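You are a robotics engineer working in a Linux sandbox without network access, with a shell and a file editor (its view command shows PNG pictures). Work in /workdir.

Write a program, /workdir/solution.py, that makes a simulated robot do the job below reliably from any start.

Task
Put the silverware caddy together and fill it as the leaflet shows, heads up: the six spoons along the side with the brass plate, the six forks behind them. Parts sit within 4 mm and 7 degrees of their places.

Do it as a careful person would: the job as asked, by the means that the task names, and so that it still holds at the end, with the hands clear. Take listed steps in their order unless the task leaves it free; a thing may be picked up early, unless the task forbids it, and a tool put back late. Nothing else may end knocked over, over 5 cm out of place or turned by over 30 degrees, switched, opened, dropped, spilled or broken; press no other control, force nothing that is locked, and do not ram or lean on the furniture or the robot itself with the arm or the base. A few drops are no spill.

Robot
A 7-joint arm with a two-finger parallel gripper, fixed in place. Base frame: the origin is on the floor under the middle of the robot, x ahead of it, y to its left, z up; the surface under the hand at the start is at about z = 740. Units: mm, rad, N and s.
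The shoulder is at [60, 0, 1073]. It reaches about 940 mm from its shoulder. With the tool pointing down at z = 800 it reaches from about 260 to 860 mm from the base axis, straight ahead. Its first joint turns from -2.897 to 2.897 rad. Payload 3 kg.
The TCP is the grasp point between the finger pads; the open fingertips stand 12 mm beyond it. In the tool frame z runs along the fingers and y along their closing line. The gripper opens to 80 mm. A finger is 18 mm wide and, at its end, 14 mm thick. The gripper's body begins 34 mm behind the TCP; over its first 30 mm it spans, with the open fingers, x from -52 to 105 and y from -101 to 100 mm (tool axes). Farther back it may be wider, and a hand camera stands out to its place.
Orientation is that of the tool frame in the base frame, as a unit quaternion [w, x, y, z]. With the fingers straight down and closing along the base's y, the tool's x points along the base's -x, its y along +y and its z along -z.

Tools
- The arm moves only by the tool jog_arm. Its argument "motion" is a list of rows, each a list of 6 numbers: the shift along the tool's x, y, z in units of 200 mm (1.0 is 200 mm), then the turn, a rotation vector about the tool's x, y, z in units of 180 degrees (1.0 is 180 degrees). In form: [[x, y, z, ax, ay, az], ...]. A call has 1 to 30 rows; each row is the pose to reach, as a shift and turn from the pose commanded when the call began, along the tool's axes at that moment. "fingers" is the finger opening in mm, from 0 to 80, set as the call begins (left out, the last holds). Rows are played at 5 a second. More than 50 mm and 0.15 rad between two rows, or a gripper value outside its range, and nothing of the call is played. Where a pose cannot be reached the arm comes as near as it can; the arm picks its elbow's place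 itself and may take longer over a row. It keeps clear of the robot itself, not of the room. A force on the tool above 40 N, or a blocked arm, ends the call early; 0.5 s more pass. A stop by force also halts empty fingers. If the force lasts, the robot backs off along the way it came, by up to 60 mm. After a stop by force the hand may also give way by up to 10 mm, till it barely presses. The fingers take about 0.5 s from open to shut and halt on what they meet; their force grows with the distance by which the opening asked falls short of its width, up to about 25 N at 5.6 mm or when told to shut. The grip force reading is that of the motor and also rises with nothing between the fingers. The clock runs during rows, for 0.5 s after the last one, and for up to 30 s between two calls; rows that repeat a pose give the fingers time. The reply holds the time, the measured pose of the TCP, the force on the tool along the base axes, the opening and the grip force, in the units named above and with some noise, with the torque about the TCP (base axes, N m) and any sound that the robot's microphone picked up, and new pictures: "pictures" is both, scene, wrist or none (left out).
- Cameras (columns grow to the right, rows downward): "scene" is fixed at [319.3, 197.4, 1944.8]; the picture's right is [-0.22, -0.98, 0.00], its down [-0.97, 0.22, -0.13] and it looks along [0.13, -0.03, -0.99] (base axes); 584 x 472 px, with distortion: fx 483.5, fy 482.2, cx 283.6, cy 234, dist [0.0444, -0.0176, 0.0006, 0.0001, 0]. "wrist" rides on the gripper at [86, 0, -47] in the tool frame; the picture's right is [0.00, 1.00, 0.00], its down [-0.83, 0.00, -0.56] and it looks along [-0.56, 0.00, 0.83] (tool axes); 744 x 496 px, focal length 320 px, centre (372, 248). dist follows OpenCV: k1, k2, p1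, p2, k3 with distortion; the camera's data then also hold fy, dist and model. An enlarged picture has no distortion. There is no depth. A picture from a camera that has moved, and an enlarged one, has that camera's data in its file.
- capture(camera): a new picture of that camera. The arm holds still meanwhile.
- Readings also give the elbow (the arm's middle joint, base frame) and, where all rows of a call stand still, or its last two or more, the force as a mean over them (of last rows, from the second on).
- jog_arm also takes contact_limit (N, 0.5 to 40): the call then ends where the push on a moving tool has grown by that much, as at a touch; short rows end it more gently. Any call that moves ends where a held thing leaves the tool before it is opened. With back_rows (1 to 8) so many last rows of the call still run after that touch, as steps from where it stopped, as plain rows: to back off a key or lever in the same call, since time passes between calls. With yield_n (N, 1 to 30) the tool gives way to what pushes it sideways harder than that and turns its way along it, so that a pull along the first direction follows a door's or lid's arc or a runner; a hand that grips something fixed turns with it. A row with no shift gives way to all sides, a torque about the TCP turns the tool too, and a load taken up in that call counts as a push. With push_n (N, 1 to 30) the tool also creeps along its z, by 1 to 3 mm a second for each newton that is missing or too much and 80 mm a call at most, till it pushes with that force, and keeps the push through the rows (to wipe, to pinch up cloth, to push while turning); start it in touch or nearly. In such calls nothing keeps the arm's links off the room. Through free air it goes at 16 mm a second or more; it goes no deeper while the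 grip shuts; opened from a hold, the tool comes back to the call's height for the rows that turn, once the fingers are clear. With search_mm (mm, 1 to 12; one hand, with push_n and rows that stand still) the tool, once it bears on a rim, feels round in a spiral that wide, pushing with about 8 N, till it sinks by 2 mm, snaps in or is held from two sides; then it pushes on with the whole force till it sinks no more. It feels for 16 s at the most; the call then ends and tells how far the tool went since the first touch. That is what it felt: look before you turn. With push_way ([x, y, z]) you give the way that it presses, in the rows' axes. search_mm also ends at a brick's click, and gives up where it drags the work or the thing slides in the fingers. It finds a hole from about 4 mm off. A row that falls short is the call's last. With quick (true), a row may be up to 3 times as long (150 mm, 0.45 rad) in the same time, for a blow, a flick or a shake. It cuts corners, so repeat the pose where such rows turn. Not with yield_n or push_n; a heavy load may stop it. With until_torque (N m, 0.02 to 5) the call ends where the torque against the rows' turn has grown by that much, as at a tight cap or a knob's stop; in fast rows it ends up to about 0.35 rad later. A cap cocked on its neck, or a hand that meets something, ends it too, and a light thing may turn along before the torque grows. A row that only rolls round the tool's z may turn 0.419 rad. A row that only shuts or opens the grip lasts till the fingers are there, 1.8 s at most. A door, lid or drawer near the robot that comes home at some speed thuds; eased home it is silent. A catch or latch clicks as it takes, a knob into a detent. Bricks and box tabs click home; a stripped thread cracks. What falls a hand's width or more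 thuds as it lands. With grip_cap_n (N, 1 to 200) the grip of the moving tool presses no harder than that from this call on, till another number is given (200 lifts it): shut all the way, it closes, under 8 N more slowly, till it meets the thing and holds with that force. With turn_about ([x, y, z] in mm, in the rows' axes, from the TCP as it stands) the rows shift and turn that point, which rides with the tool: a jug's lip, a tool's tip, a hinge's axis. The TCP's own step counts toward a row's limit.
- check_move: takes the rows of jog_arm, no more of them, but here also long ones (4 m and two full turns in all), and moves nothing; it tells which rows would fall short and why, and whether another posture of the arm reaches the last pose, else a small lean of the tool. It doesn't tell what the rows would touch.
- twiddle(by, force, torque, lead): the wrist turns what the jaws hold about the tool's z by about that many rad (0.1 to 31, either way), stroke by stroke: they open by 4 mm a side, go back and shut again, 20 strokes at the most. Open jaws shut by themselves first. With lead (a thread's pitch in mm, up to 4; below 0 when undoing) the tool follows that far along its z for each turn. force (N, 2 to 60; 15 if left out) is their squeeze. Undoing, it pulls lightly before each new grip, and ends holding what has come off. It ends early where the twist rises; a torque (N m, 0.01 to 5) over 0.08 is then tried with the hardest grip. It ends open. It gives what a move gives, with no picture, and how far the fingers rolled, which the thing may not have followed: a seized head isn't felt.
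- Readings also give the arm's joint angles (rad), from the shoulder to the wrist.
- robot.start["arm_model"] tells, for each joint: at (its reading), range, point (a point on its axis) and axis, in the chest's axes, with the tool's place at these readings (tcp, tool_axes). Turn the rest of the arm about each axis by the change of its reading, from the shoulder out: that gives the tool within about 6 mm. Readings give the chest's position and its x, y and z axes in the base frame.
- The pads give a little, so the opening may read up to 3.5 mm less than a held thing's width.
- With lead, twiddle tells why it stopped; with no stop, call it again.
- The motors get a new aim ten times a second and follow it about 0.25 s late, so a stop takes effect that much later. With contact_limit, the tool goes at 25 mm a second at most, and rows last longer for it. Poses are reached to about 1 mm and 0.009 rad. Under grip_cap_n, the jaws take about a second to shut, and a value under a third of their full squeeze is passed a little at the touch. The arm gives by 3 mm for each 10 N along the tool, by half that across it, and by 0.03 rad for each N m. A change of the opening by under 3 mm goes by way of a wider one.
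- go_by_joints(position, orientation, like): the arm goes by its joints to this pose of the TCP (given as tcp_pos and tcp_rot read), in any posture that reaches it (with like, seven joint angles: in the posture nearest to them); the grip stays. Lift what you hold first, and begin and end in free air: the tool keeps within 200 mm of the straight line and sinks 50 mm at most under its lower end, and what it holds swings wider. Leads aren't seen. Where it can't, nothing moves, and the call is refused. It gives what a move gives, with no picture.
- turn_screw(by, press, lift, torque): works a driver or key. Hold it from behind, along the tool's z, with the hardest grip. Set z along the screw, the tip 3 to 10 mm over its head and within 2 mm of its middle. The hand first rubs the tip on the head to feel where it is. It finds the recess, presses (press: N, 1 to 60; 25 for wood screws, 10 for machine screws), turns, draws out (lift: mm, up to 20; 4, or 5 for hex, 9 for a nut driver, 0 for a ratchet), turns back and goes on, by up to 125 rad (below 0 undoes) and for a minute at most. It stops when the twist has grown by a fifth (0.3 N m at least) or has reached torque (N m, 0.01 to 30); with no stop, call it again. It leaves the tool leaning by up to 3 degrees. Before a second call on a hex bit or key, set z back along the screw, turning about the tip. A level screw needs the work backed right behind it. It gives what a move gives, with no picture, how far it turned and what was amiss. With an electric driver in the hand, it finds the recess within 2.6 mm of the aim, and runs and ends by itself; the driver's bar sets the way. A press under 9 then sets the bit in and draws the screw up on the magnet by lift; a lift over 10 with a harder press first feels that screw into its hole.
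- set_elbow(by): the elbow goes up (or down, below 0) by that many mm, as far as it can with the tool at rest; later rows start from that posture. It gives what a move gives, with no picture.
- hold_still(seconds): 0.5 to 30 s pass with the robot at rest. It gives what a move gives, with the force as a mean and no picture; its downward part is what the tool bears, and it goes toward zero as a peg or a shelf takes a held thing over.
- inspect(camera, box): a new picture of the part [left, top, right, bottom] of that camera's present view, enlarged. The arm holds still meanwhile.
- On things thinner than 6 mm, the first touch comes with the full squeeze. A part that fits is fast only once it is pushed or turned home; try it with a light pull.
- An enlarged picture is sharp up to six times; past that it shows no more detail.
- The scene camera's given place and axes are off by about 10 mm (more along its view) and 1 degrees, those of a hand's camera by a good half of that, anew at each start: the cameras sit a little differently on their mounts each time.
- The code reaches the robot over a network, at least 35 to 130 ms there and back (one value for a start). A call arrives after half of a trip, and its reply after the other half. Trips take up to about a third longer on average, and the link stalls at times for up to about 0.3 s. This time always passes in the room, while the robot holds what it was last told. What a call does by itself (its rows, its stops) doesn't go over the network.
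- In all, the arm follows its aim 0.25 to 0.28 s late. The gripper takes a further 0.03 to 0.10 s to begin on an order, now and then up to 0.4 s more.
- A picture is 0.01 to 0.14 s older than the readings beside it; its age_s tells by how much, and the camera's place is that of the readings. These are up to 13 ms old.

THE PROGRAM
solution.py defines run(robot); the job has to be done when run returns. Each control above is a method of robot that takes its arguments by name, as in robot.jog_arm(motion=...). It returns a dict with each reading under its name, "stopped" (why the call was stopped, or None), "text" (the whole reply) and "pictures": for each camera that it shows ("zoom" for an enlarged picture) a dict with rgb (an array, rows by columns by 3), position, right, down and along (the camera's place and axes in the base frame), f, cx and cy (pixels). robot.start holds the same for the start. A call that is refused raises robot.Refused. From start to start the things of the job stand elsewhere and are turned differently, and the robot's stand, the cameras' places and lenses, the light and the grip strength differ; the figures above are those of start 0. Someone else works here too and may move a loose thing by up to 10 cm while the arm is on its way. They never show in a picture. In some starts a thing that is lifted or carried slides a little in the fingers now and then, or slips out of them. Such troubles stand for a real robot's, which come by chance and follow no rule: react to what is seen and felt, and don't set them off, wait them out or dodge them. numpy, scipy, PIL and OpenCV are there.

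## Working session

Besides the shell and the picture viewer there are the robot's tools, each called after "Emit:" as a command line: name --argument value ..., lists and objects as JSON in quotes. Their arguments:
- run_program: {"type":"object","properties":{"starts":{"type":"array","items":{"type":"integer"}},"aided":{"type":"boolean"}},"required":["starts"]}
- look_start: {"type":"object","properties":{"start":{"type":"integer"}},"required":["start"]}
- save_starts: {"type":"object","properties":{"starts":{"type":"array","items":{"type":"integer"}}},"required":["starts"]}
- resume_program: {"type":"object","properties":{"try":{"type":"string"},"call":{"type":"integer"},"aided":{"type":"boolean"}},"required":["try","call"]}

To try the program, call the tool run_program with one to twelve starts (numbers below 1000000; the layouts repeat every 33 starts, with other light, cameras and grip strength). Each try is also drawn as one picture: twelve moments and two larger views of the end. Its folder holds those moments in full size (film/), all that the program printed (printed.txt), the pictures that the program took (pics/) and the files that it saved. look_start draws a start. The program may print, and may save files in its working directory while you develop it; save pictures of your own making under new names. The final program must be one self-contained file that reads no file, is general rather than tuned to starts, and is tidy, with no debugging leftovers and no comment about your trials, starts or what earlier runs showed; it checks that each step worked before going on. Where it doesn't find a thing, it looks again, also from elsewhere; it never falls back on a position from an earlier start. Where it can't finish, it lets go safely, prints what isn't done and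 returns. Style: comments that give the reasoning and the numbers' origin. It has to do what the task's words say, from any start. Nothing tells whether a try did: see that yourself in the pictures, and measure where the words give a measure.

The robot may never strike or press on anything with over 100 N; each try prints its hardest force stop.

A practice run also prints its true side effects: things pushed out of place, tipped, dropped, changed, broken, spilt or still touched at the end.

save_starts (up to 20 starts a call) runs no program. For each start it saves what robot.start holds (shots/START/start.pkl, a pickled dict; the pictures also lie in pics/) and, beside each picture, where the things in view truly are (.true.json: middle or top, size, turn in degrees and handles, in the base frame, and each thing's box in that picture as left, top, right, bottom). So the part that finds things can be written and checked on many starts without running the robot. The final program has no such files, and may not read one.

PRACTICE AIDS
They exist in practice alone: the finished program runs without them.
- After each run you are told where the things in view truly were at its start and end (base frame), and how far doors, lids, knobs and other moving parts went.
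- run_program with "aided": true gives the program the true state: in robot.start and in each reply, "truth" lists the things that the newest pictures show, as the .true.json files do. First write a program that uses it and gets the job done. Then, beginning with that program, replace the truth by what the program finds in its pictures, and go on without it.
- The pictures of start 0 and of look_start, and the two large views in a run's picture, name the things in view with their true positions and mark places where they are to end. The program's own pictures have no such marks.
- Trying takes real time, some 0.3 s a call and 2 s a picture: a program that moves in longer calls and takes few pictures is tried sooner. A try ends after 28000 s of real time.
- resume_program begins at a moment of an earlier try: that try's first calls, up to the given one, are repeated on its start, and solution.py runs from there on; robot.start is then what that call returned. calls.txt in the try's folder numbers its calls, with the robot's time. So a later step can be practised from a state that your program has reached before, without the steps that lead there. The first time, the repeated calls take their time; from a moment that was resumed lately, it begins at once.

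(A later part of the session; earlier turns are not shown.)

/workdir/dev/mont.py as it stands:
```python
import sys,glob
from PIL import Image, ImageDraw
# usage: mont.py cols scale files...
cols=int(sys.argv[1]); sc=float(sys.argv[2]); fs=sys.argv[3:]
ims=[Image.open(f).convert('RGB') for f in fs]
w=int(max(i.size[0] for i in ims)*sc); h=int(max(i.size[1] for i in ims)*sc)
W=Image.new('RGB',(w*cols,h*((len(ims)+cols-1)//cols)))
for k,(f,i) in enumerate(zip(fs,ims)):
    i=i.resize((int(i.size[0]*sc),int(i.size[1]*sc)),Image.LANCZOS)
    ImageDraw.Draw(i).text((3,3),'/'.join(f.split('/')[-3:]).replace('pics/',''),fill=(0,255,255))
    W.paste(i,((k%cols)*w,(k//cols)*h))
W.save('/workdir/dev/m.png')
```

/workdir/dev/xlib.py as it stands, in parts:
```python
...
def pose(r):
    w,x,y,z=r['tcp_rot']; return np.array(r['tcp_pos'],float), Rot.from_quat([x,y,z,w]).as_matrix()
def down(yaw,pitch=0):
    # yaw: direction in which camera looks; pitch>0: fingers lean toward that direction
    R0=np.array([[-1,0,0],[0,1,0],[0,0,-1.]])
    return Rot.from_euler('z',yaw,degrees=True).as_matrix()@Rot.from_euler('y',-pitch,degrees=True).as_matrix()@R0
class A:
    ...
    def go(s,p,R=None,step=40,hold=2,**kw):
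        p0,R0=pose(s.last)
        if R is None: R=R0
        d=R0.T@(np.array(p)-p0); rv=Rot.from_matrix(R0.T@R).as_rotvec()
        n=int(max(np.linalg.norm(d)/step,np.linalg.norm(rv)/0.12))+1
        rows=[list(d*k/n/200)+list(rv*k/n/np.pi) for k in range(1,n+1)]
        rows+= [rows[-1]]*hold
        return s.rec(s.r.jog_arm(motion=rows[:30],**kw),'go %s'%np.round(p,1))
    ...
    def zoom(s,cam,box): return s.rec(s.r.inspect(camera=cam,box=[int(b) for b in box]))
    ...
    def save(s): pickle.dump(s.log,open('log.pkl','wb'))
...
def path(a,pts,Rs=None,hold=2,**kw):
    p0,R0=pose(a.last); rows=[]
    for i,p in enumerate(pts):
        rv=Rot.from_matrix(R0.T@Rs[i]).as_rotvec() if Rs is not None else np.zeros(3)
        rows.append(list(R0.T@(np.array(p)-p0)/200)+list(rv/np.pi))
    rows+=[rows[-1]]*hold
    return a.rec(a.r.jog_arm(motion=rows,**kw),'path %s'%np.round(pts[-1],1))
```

```bash
cd /workdir; d=$(ls -d runs/* | tail -1); cut -c1-210 $d/printed.txt;  python3 dev/mont.py 4 0.6 $(ls $d/pics/*wrist.png | sed -n '2,13p')
```

```text
1 go [600 569 950] t 4.4 [600.0, 567.0, 949.6] [0.0, 0.001, 1.0, 0.0] F [0.28, 0.44, 0.18] T [-0.02, 0.01, -0.01] w 36.5 g 0.1   
2 go [589.  570.  813.5] t 6.2 [589.0, 571.3, 812.2] [0.0, 0.001, 1.0, 0.0] F [0.35, 0.28, -0.56] T [0.02, 0.01, 0.02] w 36.5 g 0.0   
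3 go [589.  570.  773.5] t 7.4 [588.3, 571.0, 774.9] [0.0, -0.003, 1.0, 0.0] F [0.07, -0.04, -1.04] T [0.01, 0.02, 0.01] w 36.5 g 0.0   
4 go [589.  570.  753.5] t 8.6 [587.9, 568.4, 754.0] [0.0, 0.001, 1.0, 0.001] F [0.3, 0.05, -0.23] T [0.01, 0.01, -0.01] w 36.5 g 0.0   
5 go [589.  570.  753.5] t 9.7 [589.5, 571.3, 753.0] [0.001, 0.001, 1.0, 0.001] F [0.03, -0.32, 0.27] T [-0.01, 0.0, 0.0] w 36.5 g 0.1   
6 grip 0 {'grip_cap_n': 3} t 13.3 [589.6, 571.3, 753.0] [0.001, 0.001, 1.0, 0.001] F [-0.08, 0.05, -0.08] T [0.03, 0.03, 0.0] w 23.9 g 3.2   
7 path [567.8 570.  825.8] t 16.3 [568.4, 570.3, 825.9] [0.001, 0.001, 1.0, 0.001] F [-0.16, -0.16, 0.01] T [0.0, 0.01, 0.03] w 23.8 g 2.7   
   truth {'name': 'bistro fork', 'centre': [535.0, 520.0, 747.0], 'size': [24.0, 15.0, 190.0], 'yaw': -92.0, 'tilt': 90, 'foot_top_z': [740.0, 755.0]}
   truth {'name': 'bistro fork', 'centre': [511.0, 570.0, 792.0], 'size': [24.0, 15.0, 190.0], 'yaw': -90.0, 'tilt': 61, 'foot_top_z': [739.0, 845.0]}
8 path [510.  570.  878.6] t 19.3 [509.5, 570.5, 879.1] [0.001, 0.001, 1.0, 0.001] F [-0.18, -0.4, 0.07] T [0.0, 0.02, 0.02] w 23.8 g 2.7   
   truth {'name': 'bistro fork', 'centre': [541.0, 435.0, 747.0], 'size': [24.0, 15.0, 190.0], 'yaw': -89.0, 'tilt': 90, 'foot_top_z': [740.0, 755.0]}
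   truth {'name': 'bistro fork', 'centre': [547.0, 478.0, 747.0], 'size': [24.0, 15.0, 190.0], 'yaw': -90.0, 'tilt': 90, 'foot_top_z': [740.0, 755.0]}
   truth {'name': 'bistro fork', 'centre': [535.0, 520.0, 747.0], 'size': [24.0, 15.0, 190.0], 'yaw': -92.0, 'tilt': 90, 'foot_top_z': [740.0, 755.0]}
   truth {'name': 'bistro fork', 'centre': [470.0, 571.0, 823.0], 'size': [24.0, 15.0, 190.0], 'yaw': -91.0, 'tilt': 32, 'foot_top_z': [738.0, 907.0]}
9 path [431. 570. 898.] t 22.3 [431.5, 570.1, 897.4] [0.001, 0.001, 1.0, 0.001] F [-0.16, -0.06, -0.51] T [-0.02, -0.03, 0.0] w 23.8 g 2.5   
   truth {'name': 'bistro fork', 'centre': [406.0, 570.0, 834.0], 'size': [24.0, 15.0, 190.0], 'yaw': -91.0, 'tilt': 17, 'foot_top_z': [741.0, 927.0]}
10 path [589.  570.  753.5] t 28.9 [588.4, 568.9, 753.6] [0.0, 0.0, 1.0, 0.0] F [0.07, 0.24, -0.2] T [-0.02, 0.01, -0.04] w 23.8 g 2.5   
   truth {'name': 'bistro fork', 'centre': [525.0, 569.0, 748.0], 'size': [24.0, 15.0, 190.0], 'yaw': -90.0, 'tilt': 90, 'foot_top_z': [740.0, 755.0]}
11 grip 36 {} t 30.1 [588.4, 568.9, 753.6] [0.0, 0.0, 1.0, 0.0] F [0.08, 0.04, 0.03] T [-0.01, 0.01, -0.01] w 35.6 g 0.1   
12 go [589.  570.  813.5] t 31.4 [589.2, 571.2, 814.7] [0.0, 0.0, 1.0, 0.0] F [0.11, 0.12, 0.44] T [0.02, 0.02, -0.02] w 35.6 g 0.2   
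13 go [604.  435.  813.5] t 33.2 [606.6, 433.9, 812.9] [0.0, 0.001, 1.0, 0.0] F [-0.3, -0.58, -0.41] T [0.01, 0.02, 0.01] w 35.6 g 0.1   
14 go [604.  435.  773.5] t 34.4 [603.1, 435.2, 772.2] [0.0, 0.0, 1.0, 0.0] F [0.05, 0.19, -0.62] T [-0.02, 0.01, 0.01] w 35.6 g 0.0   
15 go [604.  435.  753.5] t 35.4 [603.7, 434.3, 755.5] [0.0, 0.0, 1.0, 0.001] F [-1.56, -1.31, 8.18] T [0.01, 0.02, -0.01] w 35.6 g 0.0 stopped in row 3: the force on the tool passed its limit at 40 N (the read
16 go [604.  435.  753.5] t 36.6 [605.2, 435.5, 755.3] [0.0, 0.0, 1.0, 0.002] F [-0.2, -0.08, 3.31] T [0.09, 0.06, 0.02] w 35.6 g 0.1  ['stops so far'] 
17 grip 0 {'grip_cap_n': 1.5} t 40.2 [605.3, 435.4, 755.3] [0.0, -0.002, 1.0, -0.002] F [-0.5, -0.06, 4.12] T [0.08, 0.01, 0.04] w 23.6 g 3.4  ['stops so far'] 
18 path [582.8 435.  825.8] t 43.2 [581.7, 435.0, 823.8] [-0.001, -0.001, 1.0, -0.003] F [0.16, 0.02, -0.08] T [0.03, 0.0, 0.01] w 23.6 g 3.0  ['stops so far'] 
   truth {'name': 'bistro fork', 'centre': [540.0, 383.0, 747.0], 'size': [24.0, 15.0, 190.0], 'yaw': -91.0, 'tilt': 90, 'foot_top_z': [740.0, 755.0]}
   truth {'name': 'bistro fork', 'centre': [522.0, 434.0, 789.0], 'size': [24.0, 15.0, 190.0], 'yaw': -89.0, 'tilt': 63, 'foot_top_z': [739.0, 839.0]}
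   truth {'name': 'bistro fork', 'centre': [547.0, 474.0, 747.0], 'size': [24.0, 15.0, 190.0], 'yaw': -92.0, 'tilt': 90, 'foot_top_z': [740.0, 755.0]}
   truth {'name': 'bistro fork', 'centre': [535.0, 520.0, 747.0], 'size': [24.0, 15.0, 190.0], 'yaw': -92.0, 'tilt': 90, 'foot_top_z': [740.0, 755.0]}
19 path [525.  435.  878.6] t 46.1 [526.0, 435.1, 878.5] [-0.001, -0.001, 1.0, -0.003] F [0.07, 0.05, -0.04] T [0.05, 0.0, 0.01] w 23.7 g 3.6  ['stops so far'] 
   truth {'name': 'bistro fork', 'centre': [540.0, 383.0, 747.0], 'size': [24.0, 15.0, 190.0], 'yaw': -91.0, 'tilt': 90, 'foot_top_z': [740.0, 755.0]}
   truth {'name': 'bistro fork', 'centre': [485.0, 434.0, 821.0], 'size': [24.0, 15.0, 190.0], 'yaw': -90.0, 'tilt': 34, 'foot_top_z': [738.0, 904.0]}
   truth {'name': 'bistro fork', 'centre': [547.0, 474.0, 747.0], 'size': [24.0, 15.0, 190.0], 'yaw': -92.0, 'tilt': 90, 'foot_top_z': [740.0, 755.0]}
   truth {'name': 'bistro fork', 'centre': [535.0, 520.0, 747.0], 'size': [24.0, 15.0, 190.0], 'yaw': -92.0, 'tilt': 90, 'foot_top_z': [740.0, 755.0]}
   truth {'name': 'bistro fork', 'centre': [525.0, 569.0, 747.0], 'size': [24.0, 15.0, 190.0], 'yaw': -90.0, 'tilt': 90, 'foot_top_z': [740.0, 755.0]}
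20 path [446. 435. 898.] t 49.2 [445.3, 434.6, 899.8] [-0.001, -0.001, 1.0, -0.003] F [0.62, -0.09, 3.78] T [-0.01, 0.05, 0.0] w 23.7 g 2.4  ['stops so far'] 
   truth {'name': 'bistro fork', 'centre': [429.0, 434.0, 835.0], 'size': [24.0, 15.0, 190.0], 'yaw': -90.0, 'tilt': 8, 'foot_top_z': [739.0, 930.0]}
21 path [604.  435.  753.5] t 55.8 [604.7, 436.7, 755.1] [0.0, -0.002, 1.0, 0.0] F [-0.52, -0.66, 6.51] T [0.13, 0.0, 0.05] w 23.6 g 2.3  ['stops so far'] 
   truth {'name': 'bistro fork', 'centre': [542.0, 437.0, 749.0], 'size': [24.0, 15.0, 190.0], 'yaw': -90.0, 'tilt': 89, 'foot_top_z': [740.0, 759.0]}
22 grip 36 {} t 57.6 [604.9, 436.6, 755.4] [0.0, -0.002, 1.0, 0.002] F [0.17, 0.31, 2.4] T [0.1, 0.01, 0.0] w 35.6 g 0.0  ['stops so far'] 
23 go [604.  435.  813.5] t 59.0 [602.2, 433.3, 810.4] [-0.002, 0.003, 1.0, -0.002] F [-0.32, -0.08, 0.23] T [-0.01, 0.02, -0.02] w 35.6 g 0.0  ['stops so far'] 
24 go [ 600  400 1000] t 61.0 [599.7, 401.9, 1000.5] [0.001, -0.002, 1.0, 0.0] F [-0.63, -0.2, 0.46] T [0.01, -0.01, 0.0] w 35.6 g 0.1  ['stops so far'] 
25 go [ 600 -242 1000] t 65.3 [600.3, -244.1, 1000.2] [0.0, 0.002, 1.0, -0.003] F [0.2, -0.1, 0.17] T [0.04, -0.02, -0.03] w 35.6 g 0.0  ['stops so far'] 
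26 go [ 608.5 -242.   813.5] t 67.3 [608.4, -239.3, 813.0] [-0.002, 0.002, 1.0, 0.002] F [0.38, 0.21, -0.65] T [0.0, 0.01, 0.0] w 42.7 g 0.1  ['stops so far'] 
27 go [ 608.5 -242.   773.5] t 68.5 [609.0, -243.1, 775.0] [0.0, -0.001, 1.0, 0.001] F [0.42, -0.16, -0.62] T [-0.01, -0.02, 0.01] w 42.7 g 0.0  ['stops so far'] 
28 go [ 608.5 -242.   753.5] t 69.5 [608.4, -243.0, 755.3] [0.0, 0.0, 1.0, 0.001] F [-4.04, 2.04, 15.28] T [-0.06, 0.04, -0.03] w 43.0 g 0.5 stopped in row 3: the force on the tool passed its limit at 40 N (the
29 go [ 608.5 -242.   753.5] t 70.7 [608.7, -242.6, 755.1] [0.001, -0.001, 1.0, -0.001] F [0.22, -0.25, 4.2] T [-0.08, 0.03, 0.0] w 42.7 g 0.1  ['stops so far'] 
30 grip 0 {'grip_cap_n': 3} t 73.9 [608.6, -242.3, 754.3] [-0.002, -0.001, 1.0, -0.001] F [0.13, -0.09, 2.81] T [-0.09, 0.01, 0.01] w 34.4 g 3.5  ['stops so far'] 
31 path [ 587.5 -242.   825.2] t 76.8 [587.1, -241.3, 824.1] [-0.001, -0.001, 1.0, 0.0] F [-0.25, -0.04, -0.05] T [-0.01, -0.02, 0.03] w 34.6 g 3.9  ['stops so far'] 
   truth {'name': 'bistro spoon', 'centre': [537.0, -195.0, 748.0], 'size': [35.0, 15.0, 185.0], 'yaw': -88.0, 'tilt': 90, 'foot_top_z': [733.0, 764.0]}
   truth {'name': 'bistro spoon', 'centre': [531.0, -242.0, 788.0], 'size': [35.0, 15.0, 185.0], 'yaw': -90.0, 'tilt': 63, 'foot_top_z': [739.0, 837.0]}
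   truth {'name': 'bistro spoon', 'centre': [526.0, -280.0, 748.0], 'size': [35.0, 15.0, 185.0], 'yaw': -97.0, 'tilt': 90, 'foot_top_z': [733.0, 764.0]}
32 path [ 530.  -242.   877.8] t 79.8 [529.8, -242.9, 878.0] [-0.002, -0.001, 1.0, 0.0] F [0.07, -0.11, 0.18] T [-0.02, -0.01, 0.02] w 34.6 g 3.8  ['stops so far'] 
   truth {'name': 'bistro spoon', 'centre': [532.0, -151.0, 747.0], 'size': [35.0, 15.0, 185.0], 'yaw': -92.0, 'tilt': 90, 'foot_top_z': [740.0, 755.0]}
   truth {'name': 'bistro spoon', 'centre': [537.0, -195.0, 748.0], 'size': [35.0, 15.0, 185.0], 'yaw': -88.0, 'tilt': 90, 'foot_top_z': [733.0, 764.0]}
   truth {'name': 'bistro spoon', 'centre': [495.0, -243.0, 819.0], 'size': [35.0, 15.0, 185.0], 'yaw': -90.0, 'tilt': 34, 'foot_top_z': [738.0, 900.0]}
   truth {'name': 'bistro spoon', 'centre': [526.0, -280.0, 748.0], 'size': [35.0, 15.0, 185.0], 'yaw': -97.0, 'tilt': 90, 'foot_top_z': [733.0, 764.0]}
   truth {'name': 'bistro spoon', 'centre': [538.0, -334.0, 747.0], 'size': [35.0, 15.0, 185.0], 'yaw': -89.0, 'tilt': 90, 'foot_top_z': [740.0, 755.0]}
33 path [ 451.5 -242.   897. ] t 82.9 [451.9, -242.4, 896.4] [-0.001, -0.001, 1.0, 0.0] F [-0.06, -0.06, -0.3] T [0.0, -0.04, -0.02] w 34.6 g 3.5  ['stops so far'] 
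   truth {'name': 'bistro spoon', 'centre': [422.0, -243.0, 834.0], 'size': [35.0, 15.0, 185.0], 'yaw': -90.0, 'tilt': 28, 'foot_top_z': [749.0, 919.0]}
34 path [ 608.5 -242.   753.5] t 89.5 [608.8, -240.7, 753.1] [-0.002, -0.001, 1.0, 0.0] F [-0.04, 0.3, 0.12] T [-0.01, 0.01, -0.01] w 34.6 g 3.8  ['stops so far'] 
   truth {'name': 'bistro spoon', 'centre': [544.0, -242.0, 748.0], 'size': [35.0, 15.0, 185.0], 'yaw': -89.0, 'tilt': 91, 'foot_top_z': [738.0, 757.0]}
35 grip 43 {} t 90.9 [608.8, -240.7, 753.1] [-0.001, -0.001, 1.0, 0.0] F [0.26, -0.09, -0.06] T [0.0, 0.0, -0.01] w 42.5 g 0.0  ['stops so far'] 
36 go [ 608.5 -242.   813.5] t 92.2 [607.6, -242.4, 812.3] [-0.001, -0.001, 1.0, 0.0] F [0.25, 0.04, 0.2] T [-0.01, 0.03, -0.05] w 42.5 g 0.2  ['stops so far'] 
```

View /workdir/dev/m.png

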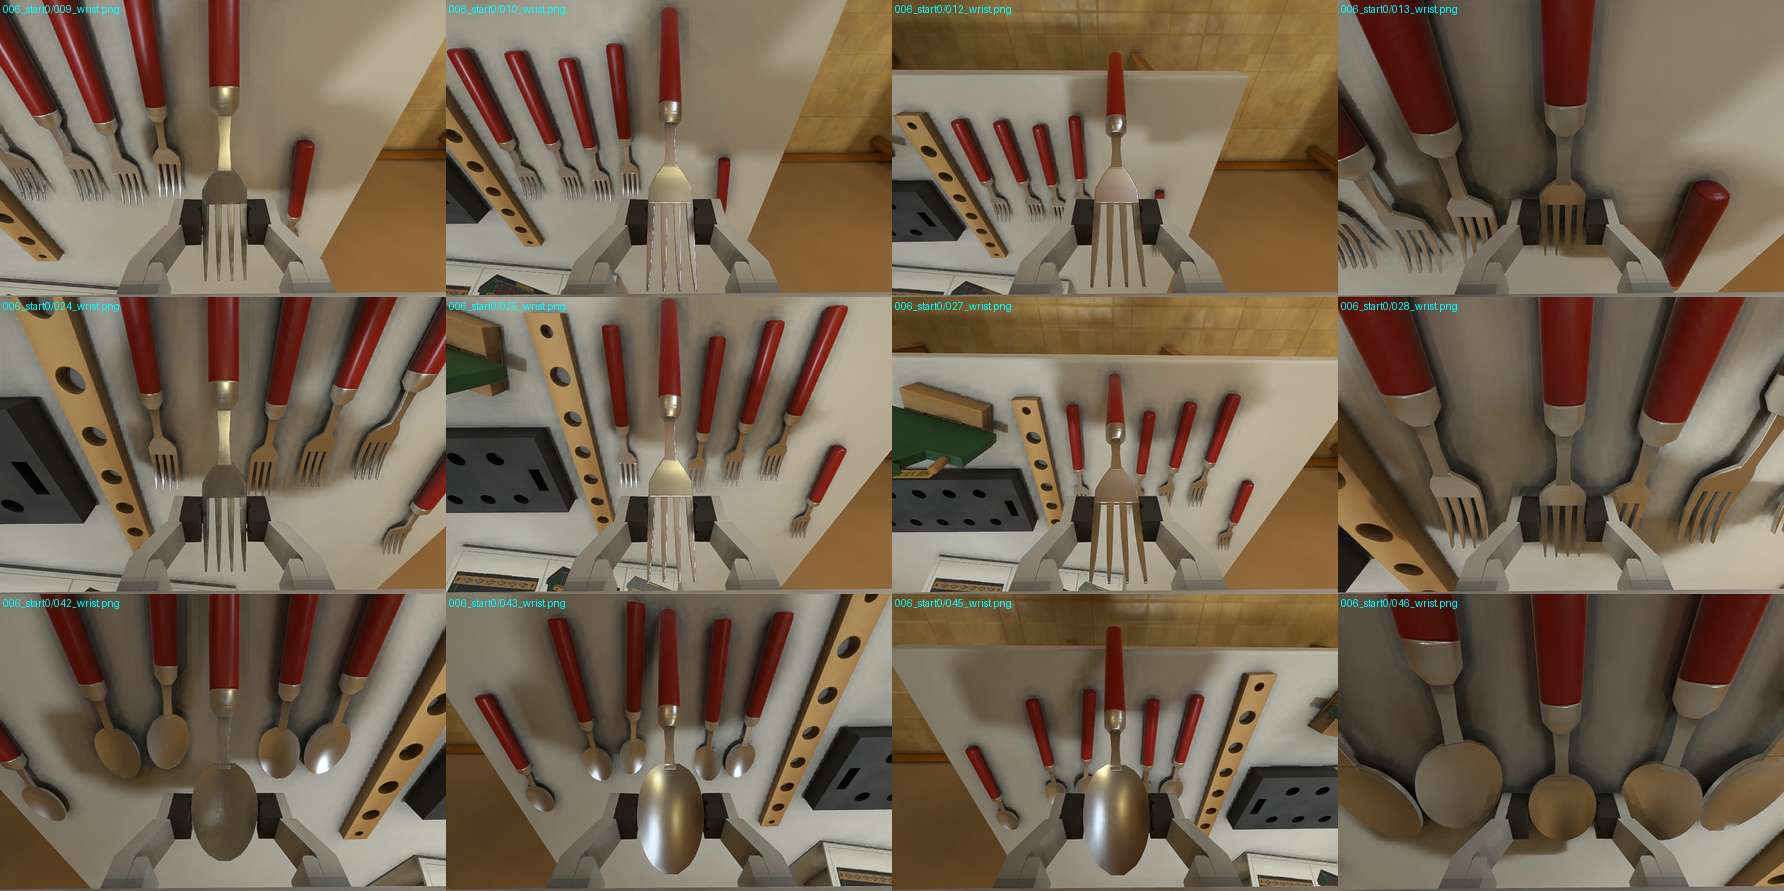

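```bash
cd /workdir; python3 - <<'E'
import sys; sys.path.insert(0,'dev')
from xlib import *
from PIL import Image
np.set_printoptions(precision=4)
W=Image.new('RGB',(1500,1600))
for s in range(12):
    d=pickle.load(open(f'shots/{s}/start.pkl','rb')); p,R=pose(d); c=d['pictures']['wrist']
    print(s,R.T@(c['position']-p),R.T@c['right'],R.T@c['along'],c['f'],c['cx'],c['cy'],c.get('dist'), c['rgb'].shape, d['pictures']['scene']['rgb'].shape)
    W.paste(Image.fromarray(c['rgb']).resize((500,333)),((s%3)*500,(s//3)*335))
W.crop((0,0,1500,1340)).save('dev/m.png')
L=pickle.load(open('runs/004_start0/log.pkl','rb'))
for d in L:
    if 'tcp_pos' in d and 'wrist' in d.get('pictures',{}):
        p,R=pose(d); c=d['pictures']['wrist']
        print(R.T@(c['position']-p),R.T@c['right'],R.T@c['along'])
E
```

```text
0 [ 85.8984  -0.8718 -48.3   ] [ 0.0019  1.     -0.0007] [-0.5626  0.0016  0.8267] 320.4 372.0 248.0 None (496, 744, 3) (472, 584, 3)
1 [ 85.9  -0.3 -48.1] [ 0.0005  1.     -0.0016] [-0.5619  0.0016  0.8272] 320.4 372.0 248.0 None (496, 744, 3) (472, 584, 3)
2 [ 86.   -0.2 -48.1] [-0.0009  1.     -0.0002] [-0.5618 -0.0004  0.8272] 320.4 372.0 248.0 None (496, 744, 3) (472, 584, 3)
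3 [ 86.    0.4 -48.3] [0.0011 1.     0.    ] [-0.5618  0.0006  0.8273] 320.4 372.0 248.0 None (496, 744, 3) (472, 584, 3)
4 [ 85.7   0.6 -48. ] [ 0.0002  1.     -0.0001] [-0.5621  0.0003  0.827 ] 320.4 372.0 248.0 None (496, 744, 3) (472, 584, 3)
5 [ 85.9   0.6 -48.4] [-0.001   1.      0.0009] [-0.5626 -0.0013  0.8267] 320.4 372.0 248.0 None (496, 744, 3) (472, 584, 3)
6 [ 85.3  -0.2 -48. ] [ 0.0004  1.     -0.0004] [-0.5606  0.0006  0.8281] 320.4 372.0 248.0 None (496, 744, 3) (472, 584, 3)
7 [ 85.7   0.3 -47.9] [-0.0005  1.     -0.0007] [-0.5613  0.0002  0.8275] 320.4 372.0 248.0 None (496, 744, 3) (472, 584, 3)
8 [ 85.8  -0.1 -48.1] [-0.001  1.     0.001] [-0.5625 -0.0014  0.8268] 320.4 372.0 248.0 None (496, 744, 3) (472, 584, 3)
9 [ 85.7964  -0.4    -48.1285] [-0.0004  1.     -0.0024] [-0.5638  0.0018  0.8261] 320.4 372.0 248.0 None (496, 744, 3) (472, 584, 3)
10 [ 85.1   0.4 -48. ] [-0.0003  1.      0.0004] [-0.5623 -0.0006  0.827 ] 320.4 372.0 248.0 None (496, 744, 3) (472, 584, 3)
11 [ 86.   -0.6 -48.1] [-0.0006  1.      0.0017] [-0.5612 -0.0018  0.8277] 320.4 372.0 248.0 None (496, 744, 3) (472, 584, 3)
[ 85.6235  -0.3065 -48.204 ] [-0.0006  1.      0.0003] [-0.5632 -0.0006  0.8262]
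[ 85.6941  -0.631  -48.3042] [ 0.0018  1.     -0.001 ] [-0.5628  0.0018  0.8266]
[ 85.3963  -0.5581 -48.4421] [ 0.0002  1.     -0.    ] [-0.5627  0.      0.8267]
[ 85.424   -0.6265 -48.5425] [ 0.0011  1.     -0.0007] [-0.5626  0.0012  0.8267]
[ 86.6557  -0.5566 -47.717 ] [-0.0001  1.      0.0004] [-0.563  -0.0004  0.8265]
[ 86.2051  -0.7851 -48.0629] [0.0003 1.     0.0003] [-0.5623 -0.0001  0.8269]
[ 86.2578  -0.6789 -47.8866] [ 0.0016  1.     -0.0006] [-0.5627  0.0013  0.8267]
[ 84.8427   0.1038 -48.2928] [ 0.0008  1.     -0.0017] [-0.5614  0.0018  0.8275]
```

View /workdir/dev/m.png

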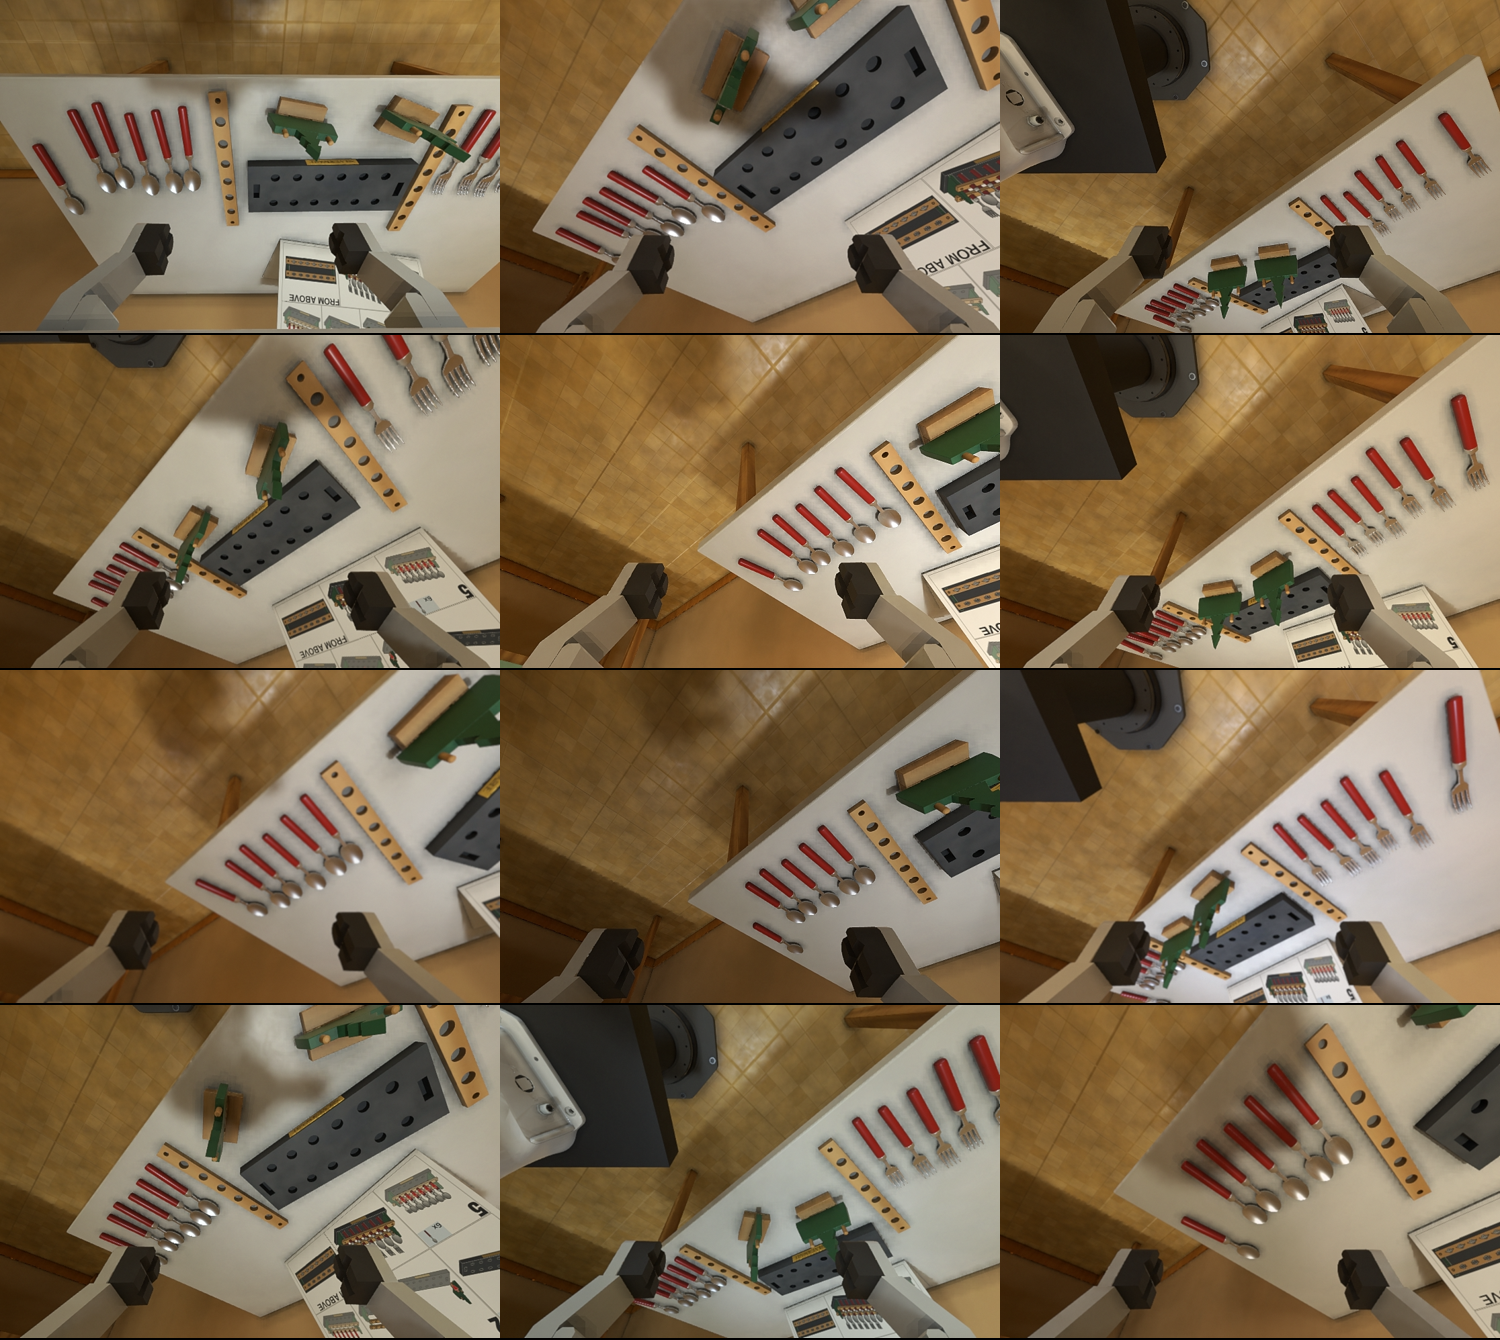

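```bash
cd /workdir && cat > dev/x3.py <<'E'
def things(r,name):
    t=r['truth']; t=t['things'] if isinstance(t,dict) else t
    return [x for x in t if name in x['name']]
def aim(target,yaw,pitch,h,off=0):
    # camera h above target's level, optical axis (+off deg) through target
    R=down(yaw,pitch); a=np.radians(34.2+pitch+off); f=np.array([np.cos(np.radians(yaw)),np.sin(np.radians(yaw)),0])
    cam=np.array(target,float)+[0,0,h]-f*h*np.tan(a)
    return cam-R@[86,0,-48],R
def far(a,p,R,**kw):
    p0,R0=pose(a.last)
    ang=np.linalg.norm(Rot.from_matrix(R0.T@R).as_rotvec())
    a.go(p,R,hold=3,**kw)
def run(robot):
    a=A(robot)
    b=things(robot.start,'base')[0]; B=np.array(b['centre'],float); B[2]=766
    yaw=np.degrees(np.arctan2(B[1],B[0]-60))
    yaw=b['yaw']+90
    if np.cos(np.radians(yaw)-np.arctan2(B[1],B[0]))<0: yaw-=180
    f=np.array([np.cos(np.radians(yaw)),np.sin(np.radians(yaw)),0]); l=np.array([-f[1],f[0],0])
    far(a,*aim(B-f*60,yaw,-15,380,-10),pictures='wrist')
    far(a,*aim(B,yaw,-12,260,-10),pictures='wrist')
    far(a,*aim(B,yaw+80,0,260,-12),pictures='both')
    c=a.last['pictures']['scene']; q=np.array(a.last['tcp_pos'])+[0,0,70]-c['position']; u=c['cx']+c['f']*(q@c['right'])/(q@c['along']); v=c['cy']+c['f']*(q@c['down'])/(q@c['along'])
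    try: a.zoom('scene',[max(0,u-105),max(0,v-85),min(584,u+105),min(472,v+85)])
    except Exception as e: print(e)
    far(a,*aim(B,yaw,10,230,-15),pictures='wrist')
    far(a,*aim(B,yaw-80,0,260,-12),pictures='wrist')
    far(a,*aim(B-f*150,yaw,0,250,-10),pictures='wrist')
    far(a,*aim(B-f*90+l*330,yaw,-10,300,-12),pictures='wrist')
    far(a,*aim(B-f*90-l*330,yaw,-10,300,-12),pictures='wrist')
    a.save()
E
cat dev/xlib.py dev/x3.py > solution.py
```

```text
(no output)
```

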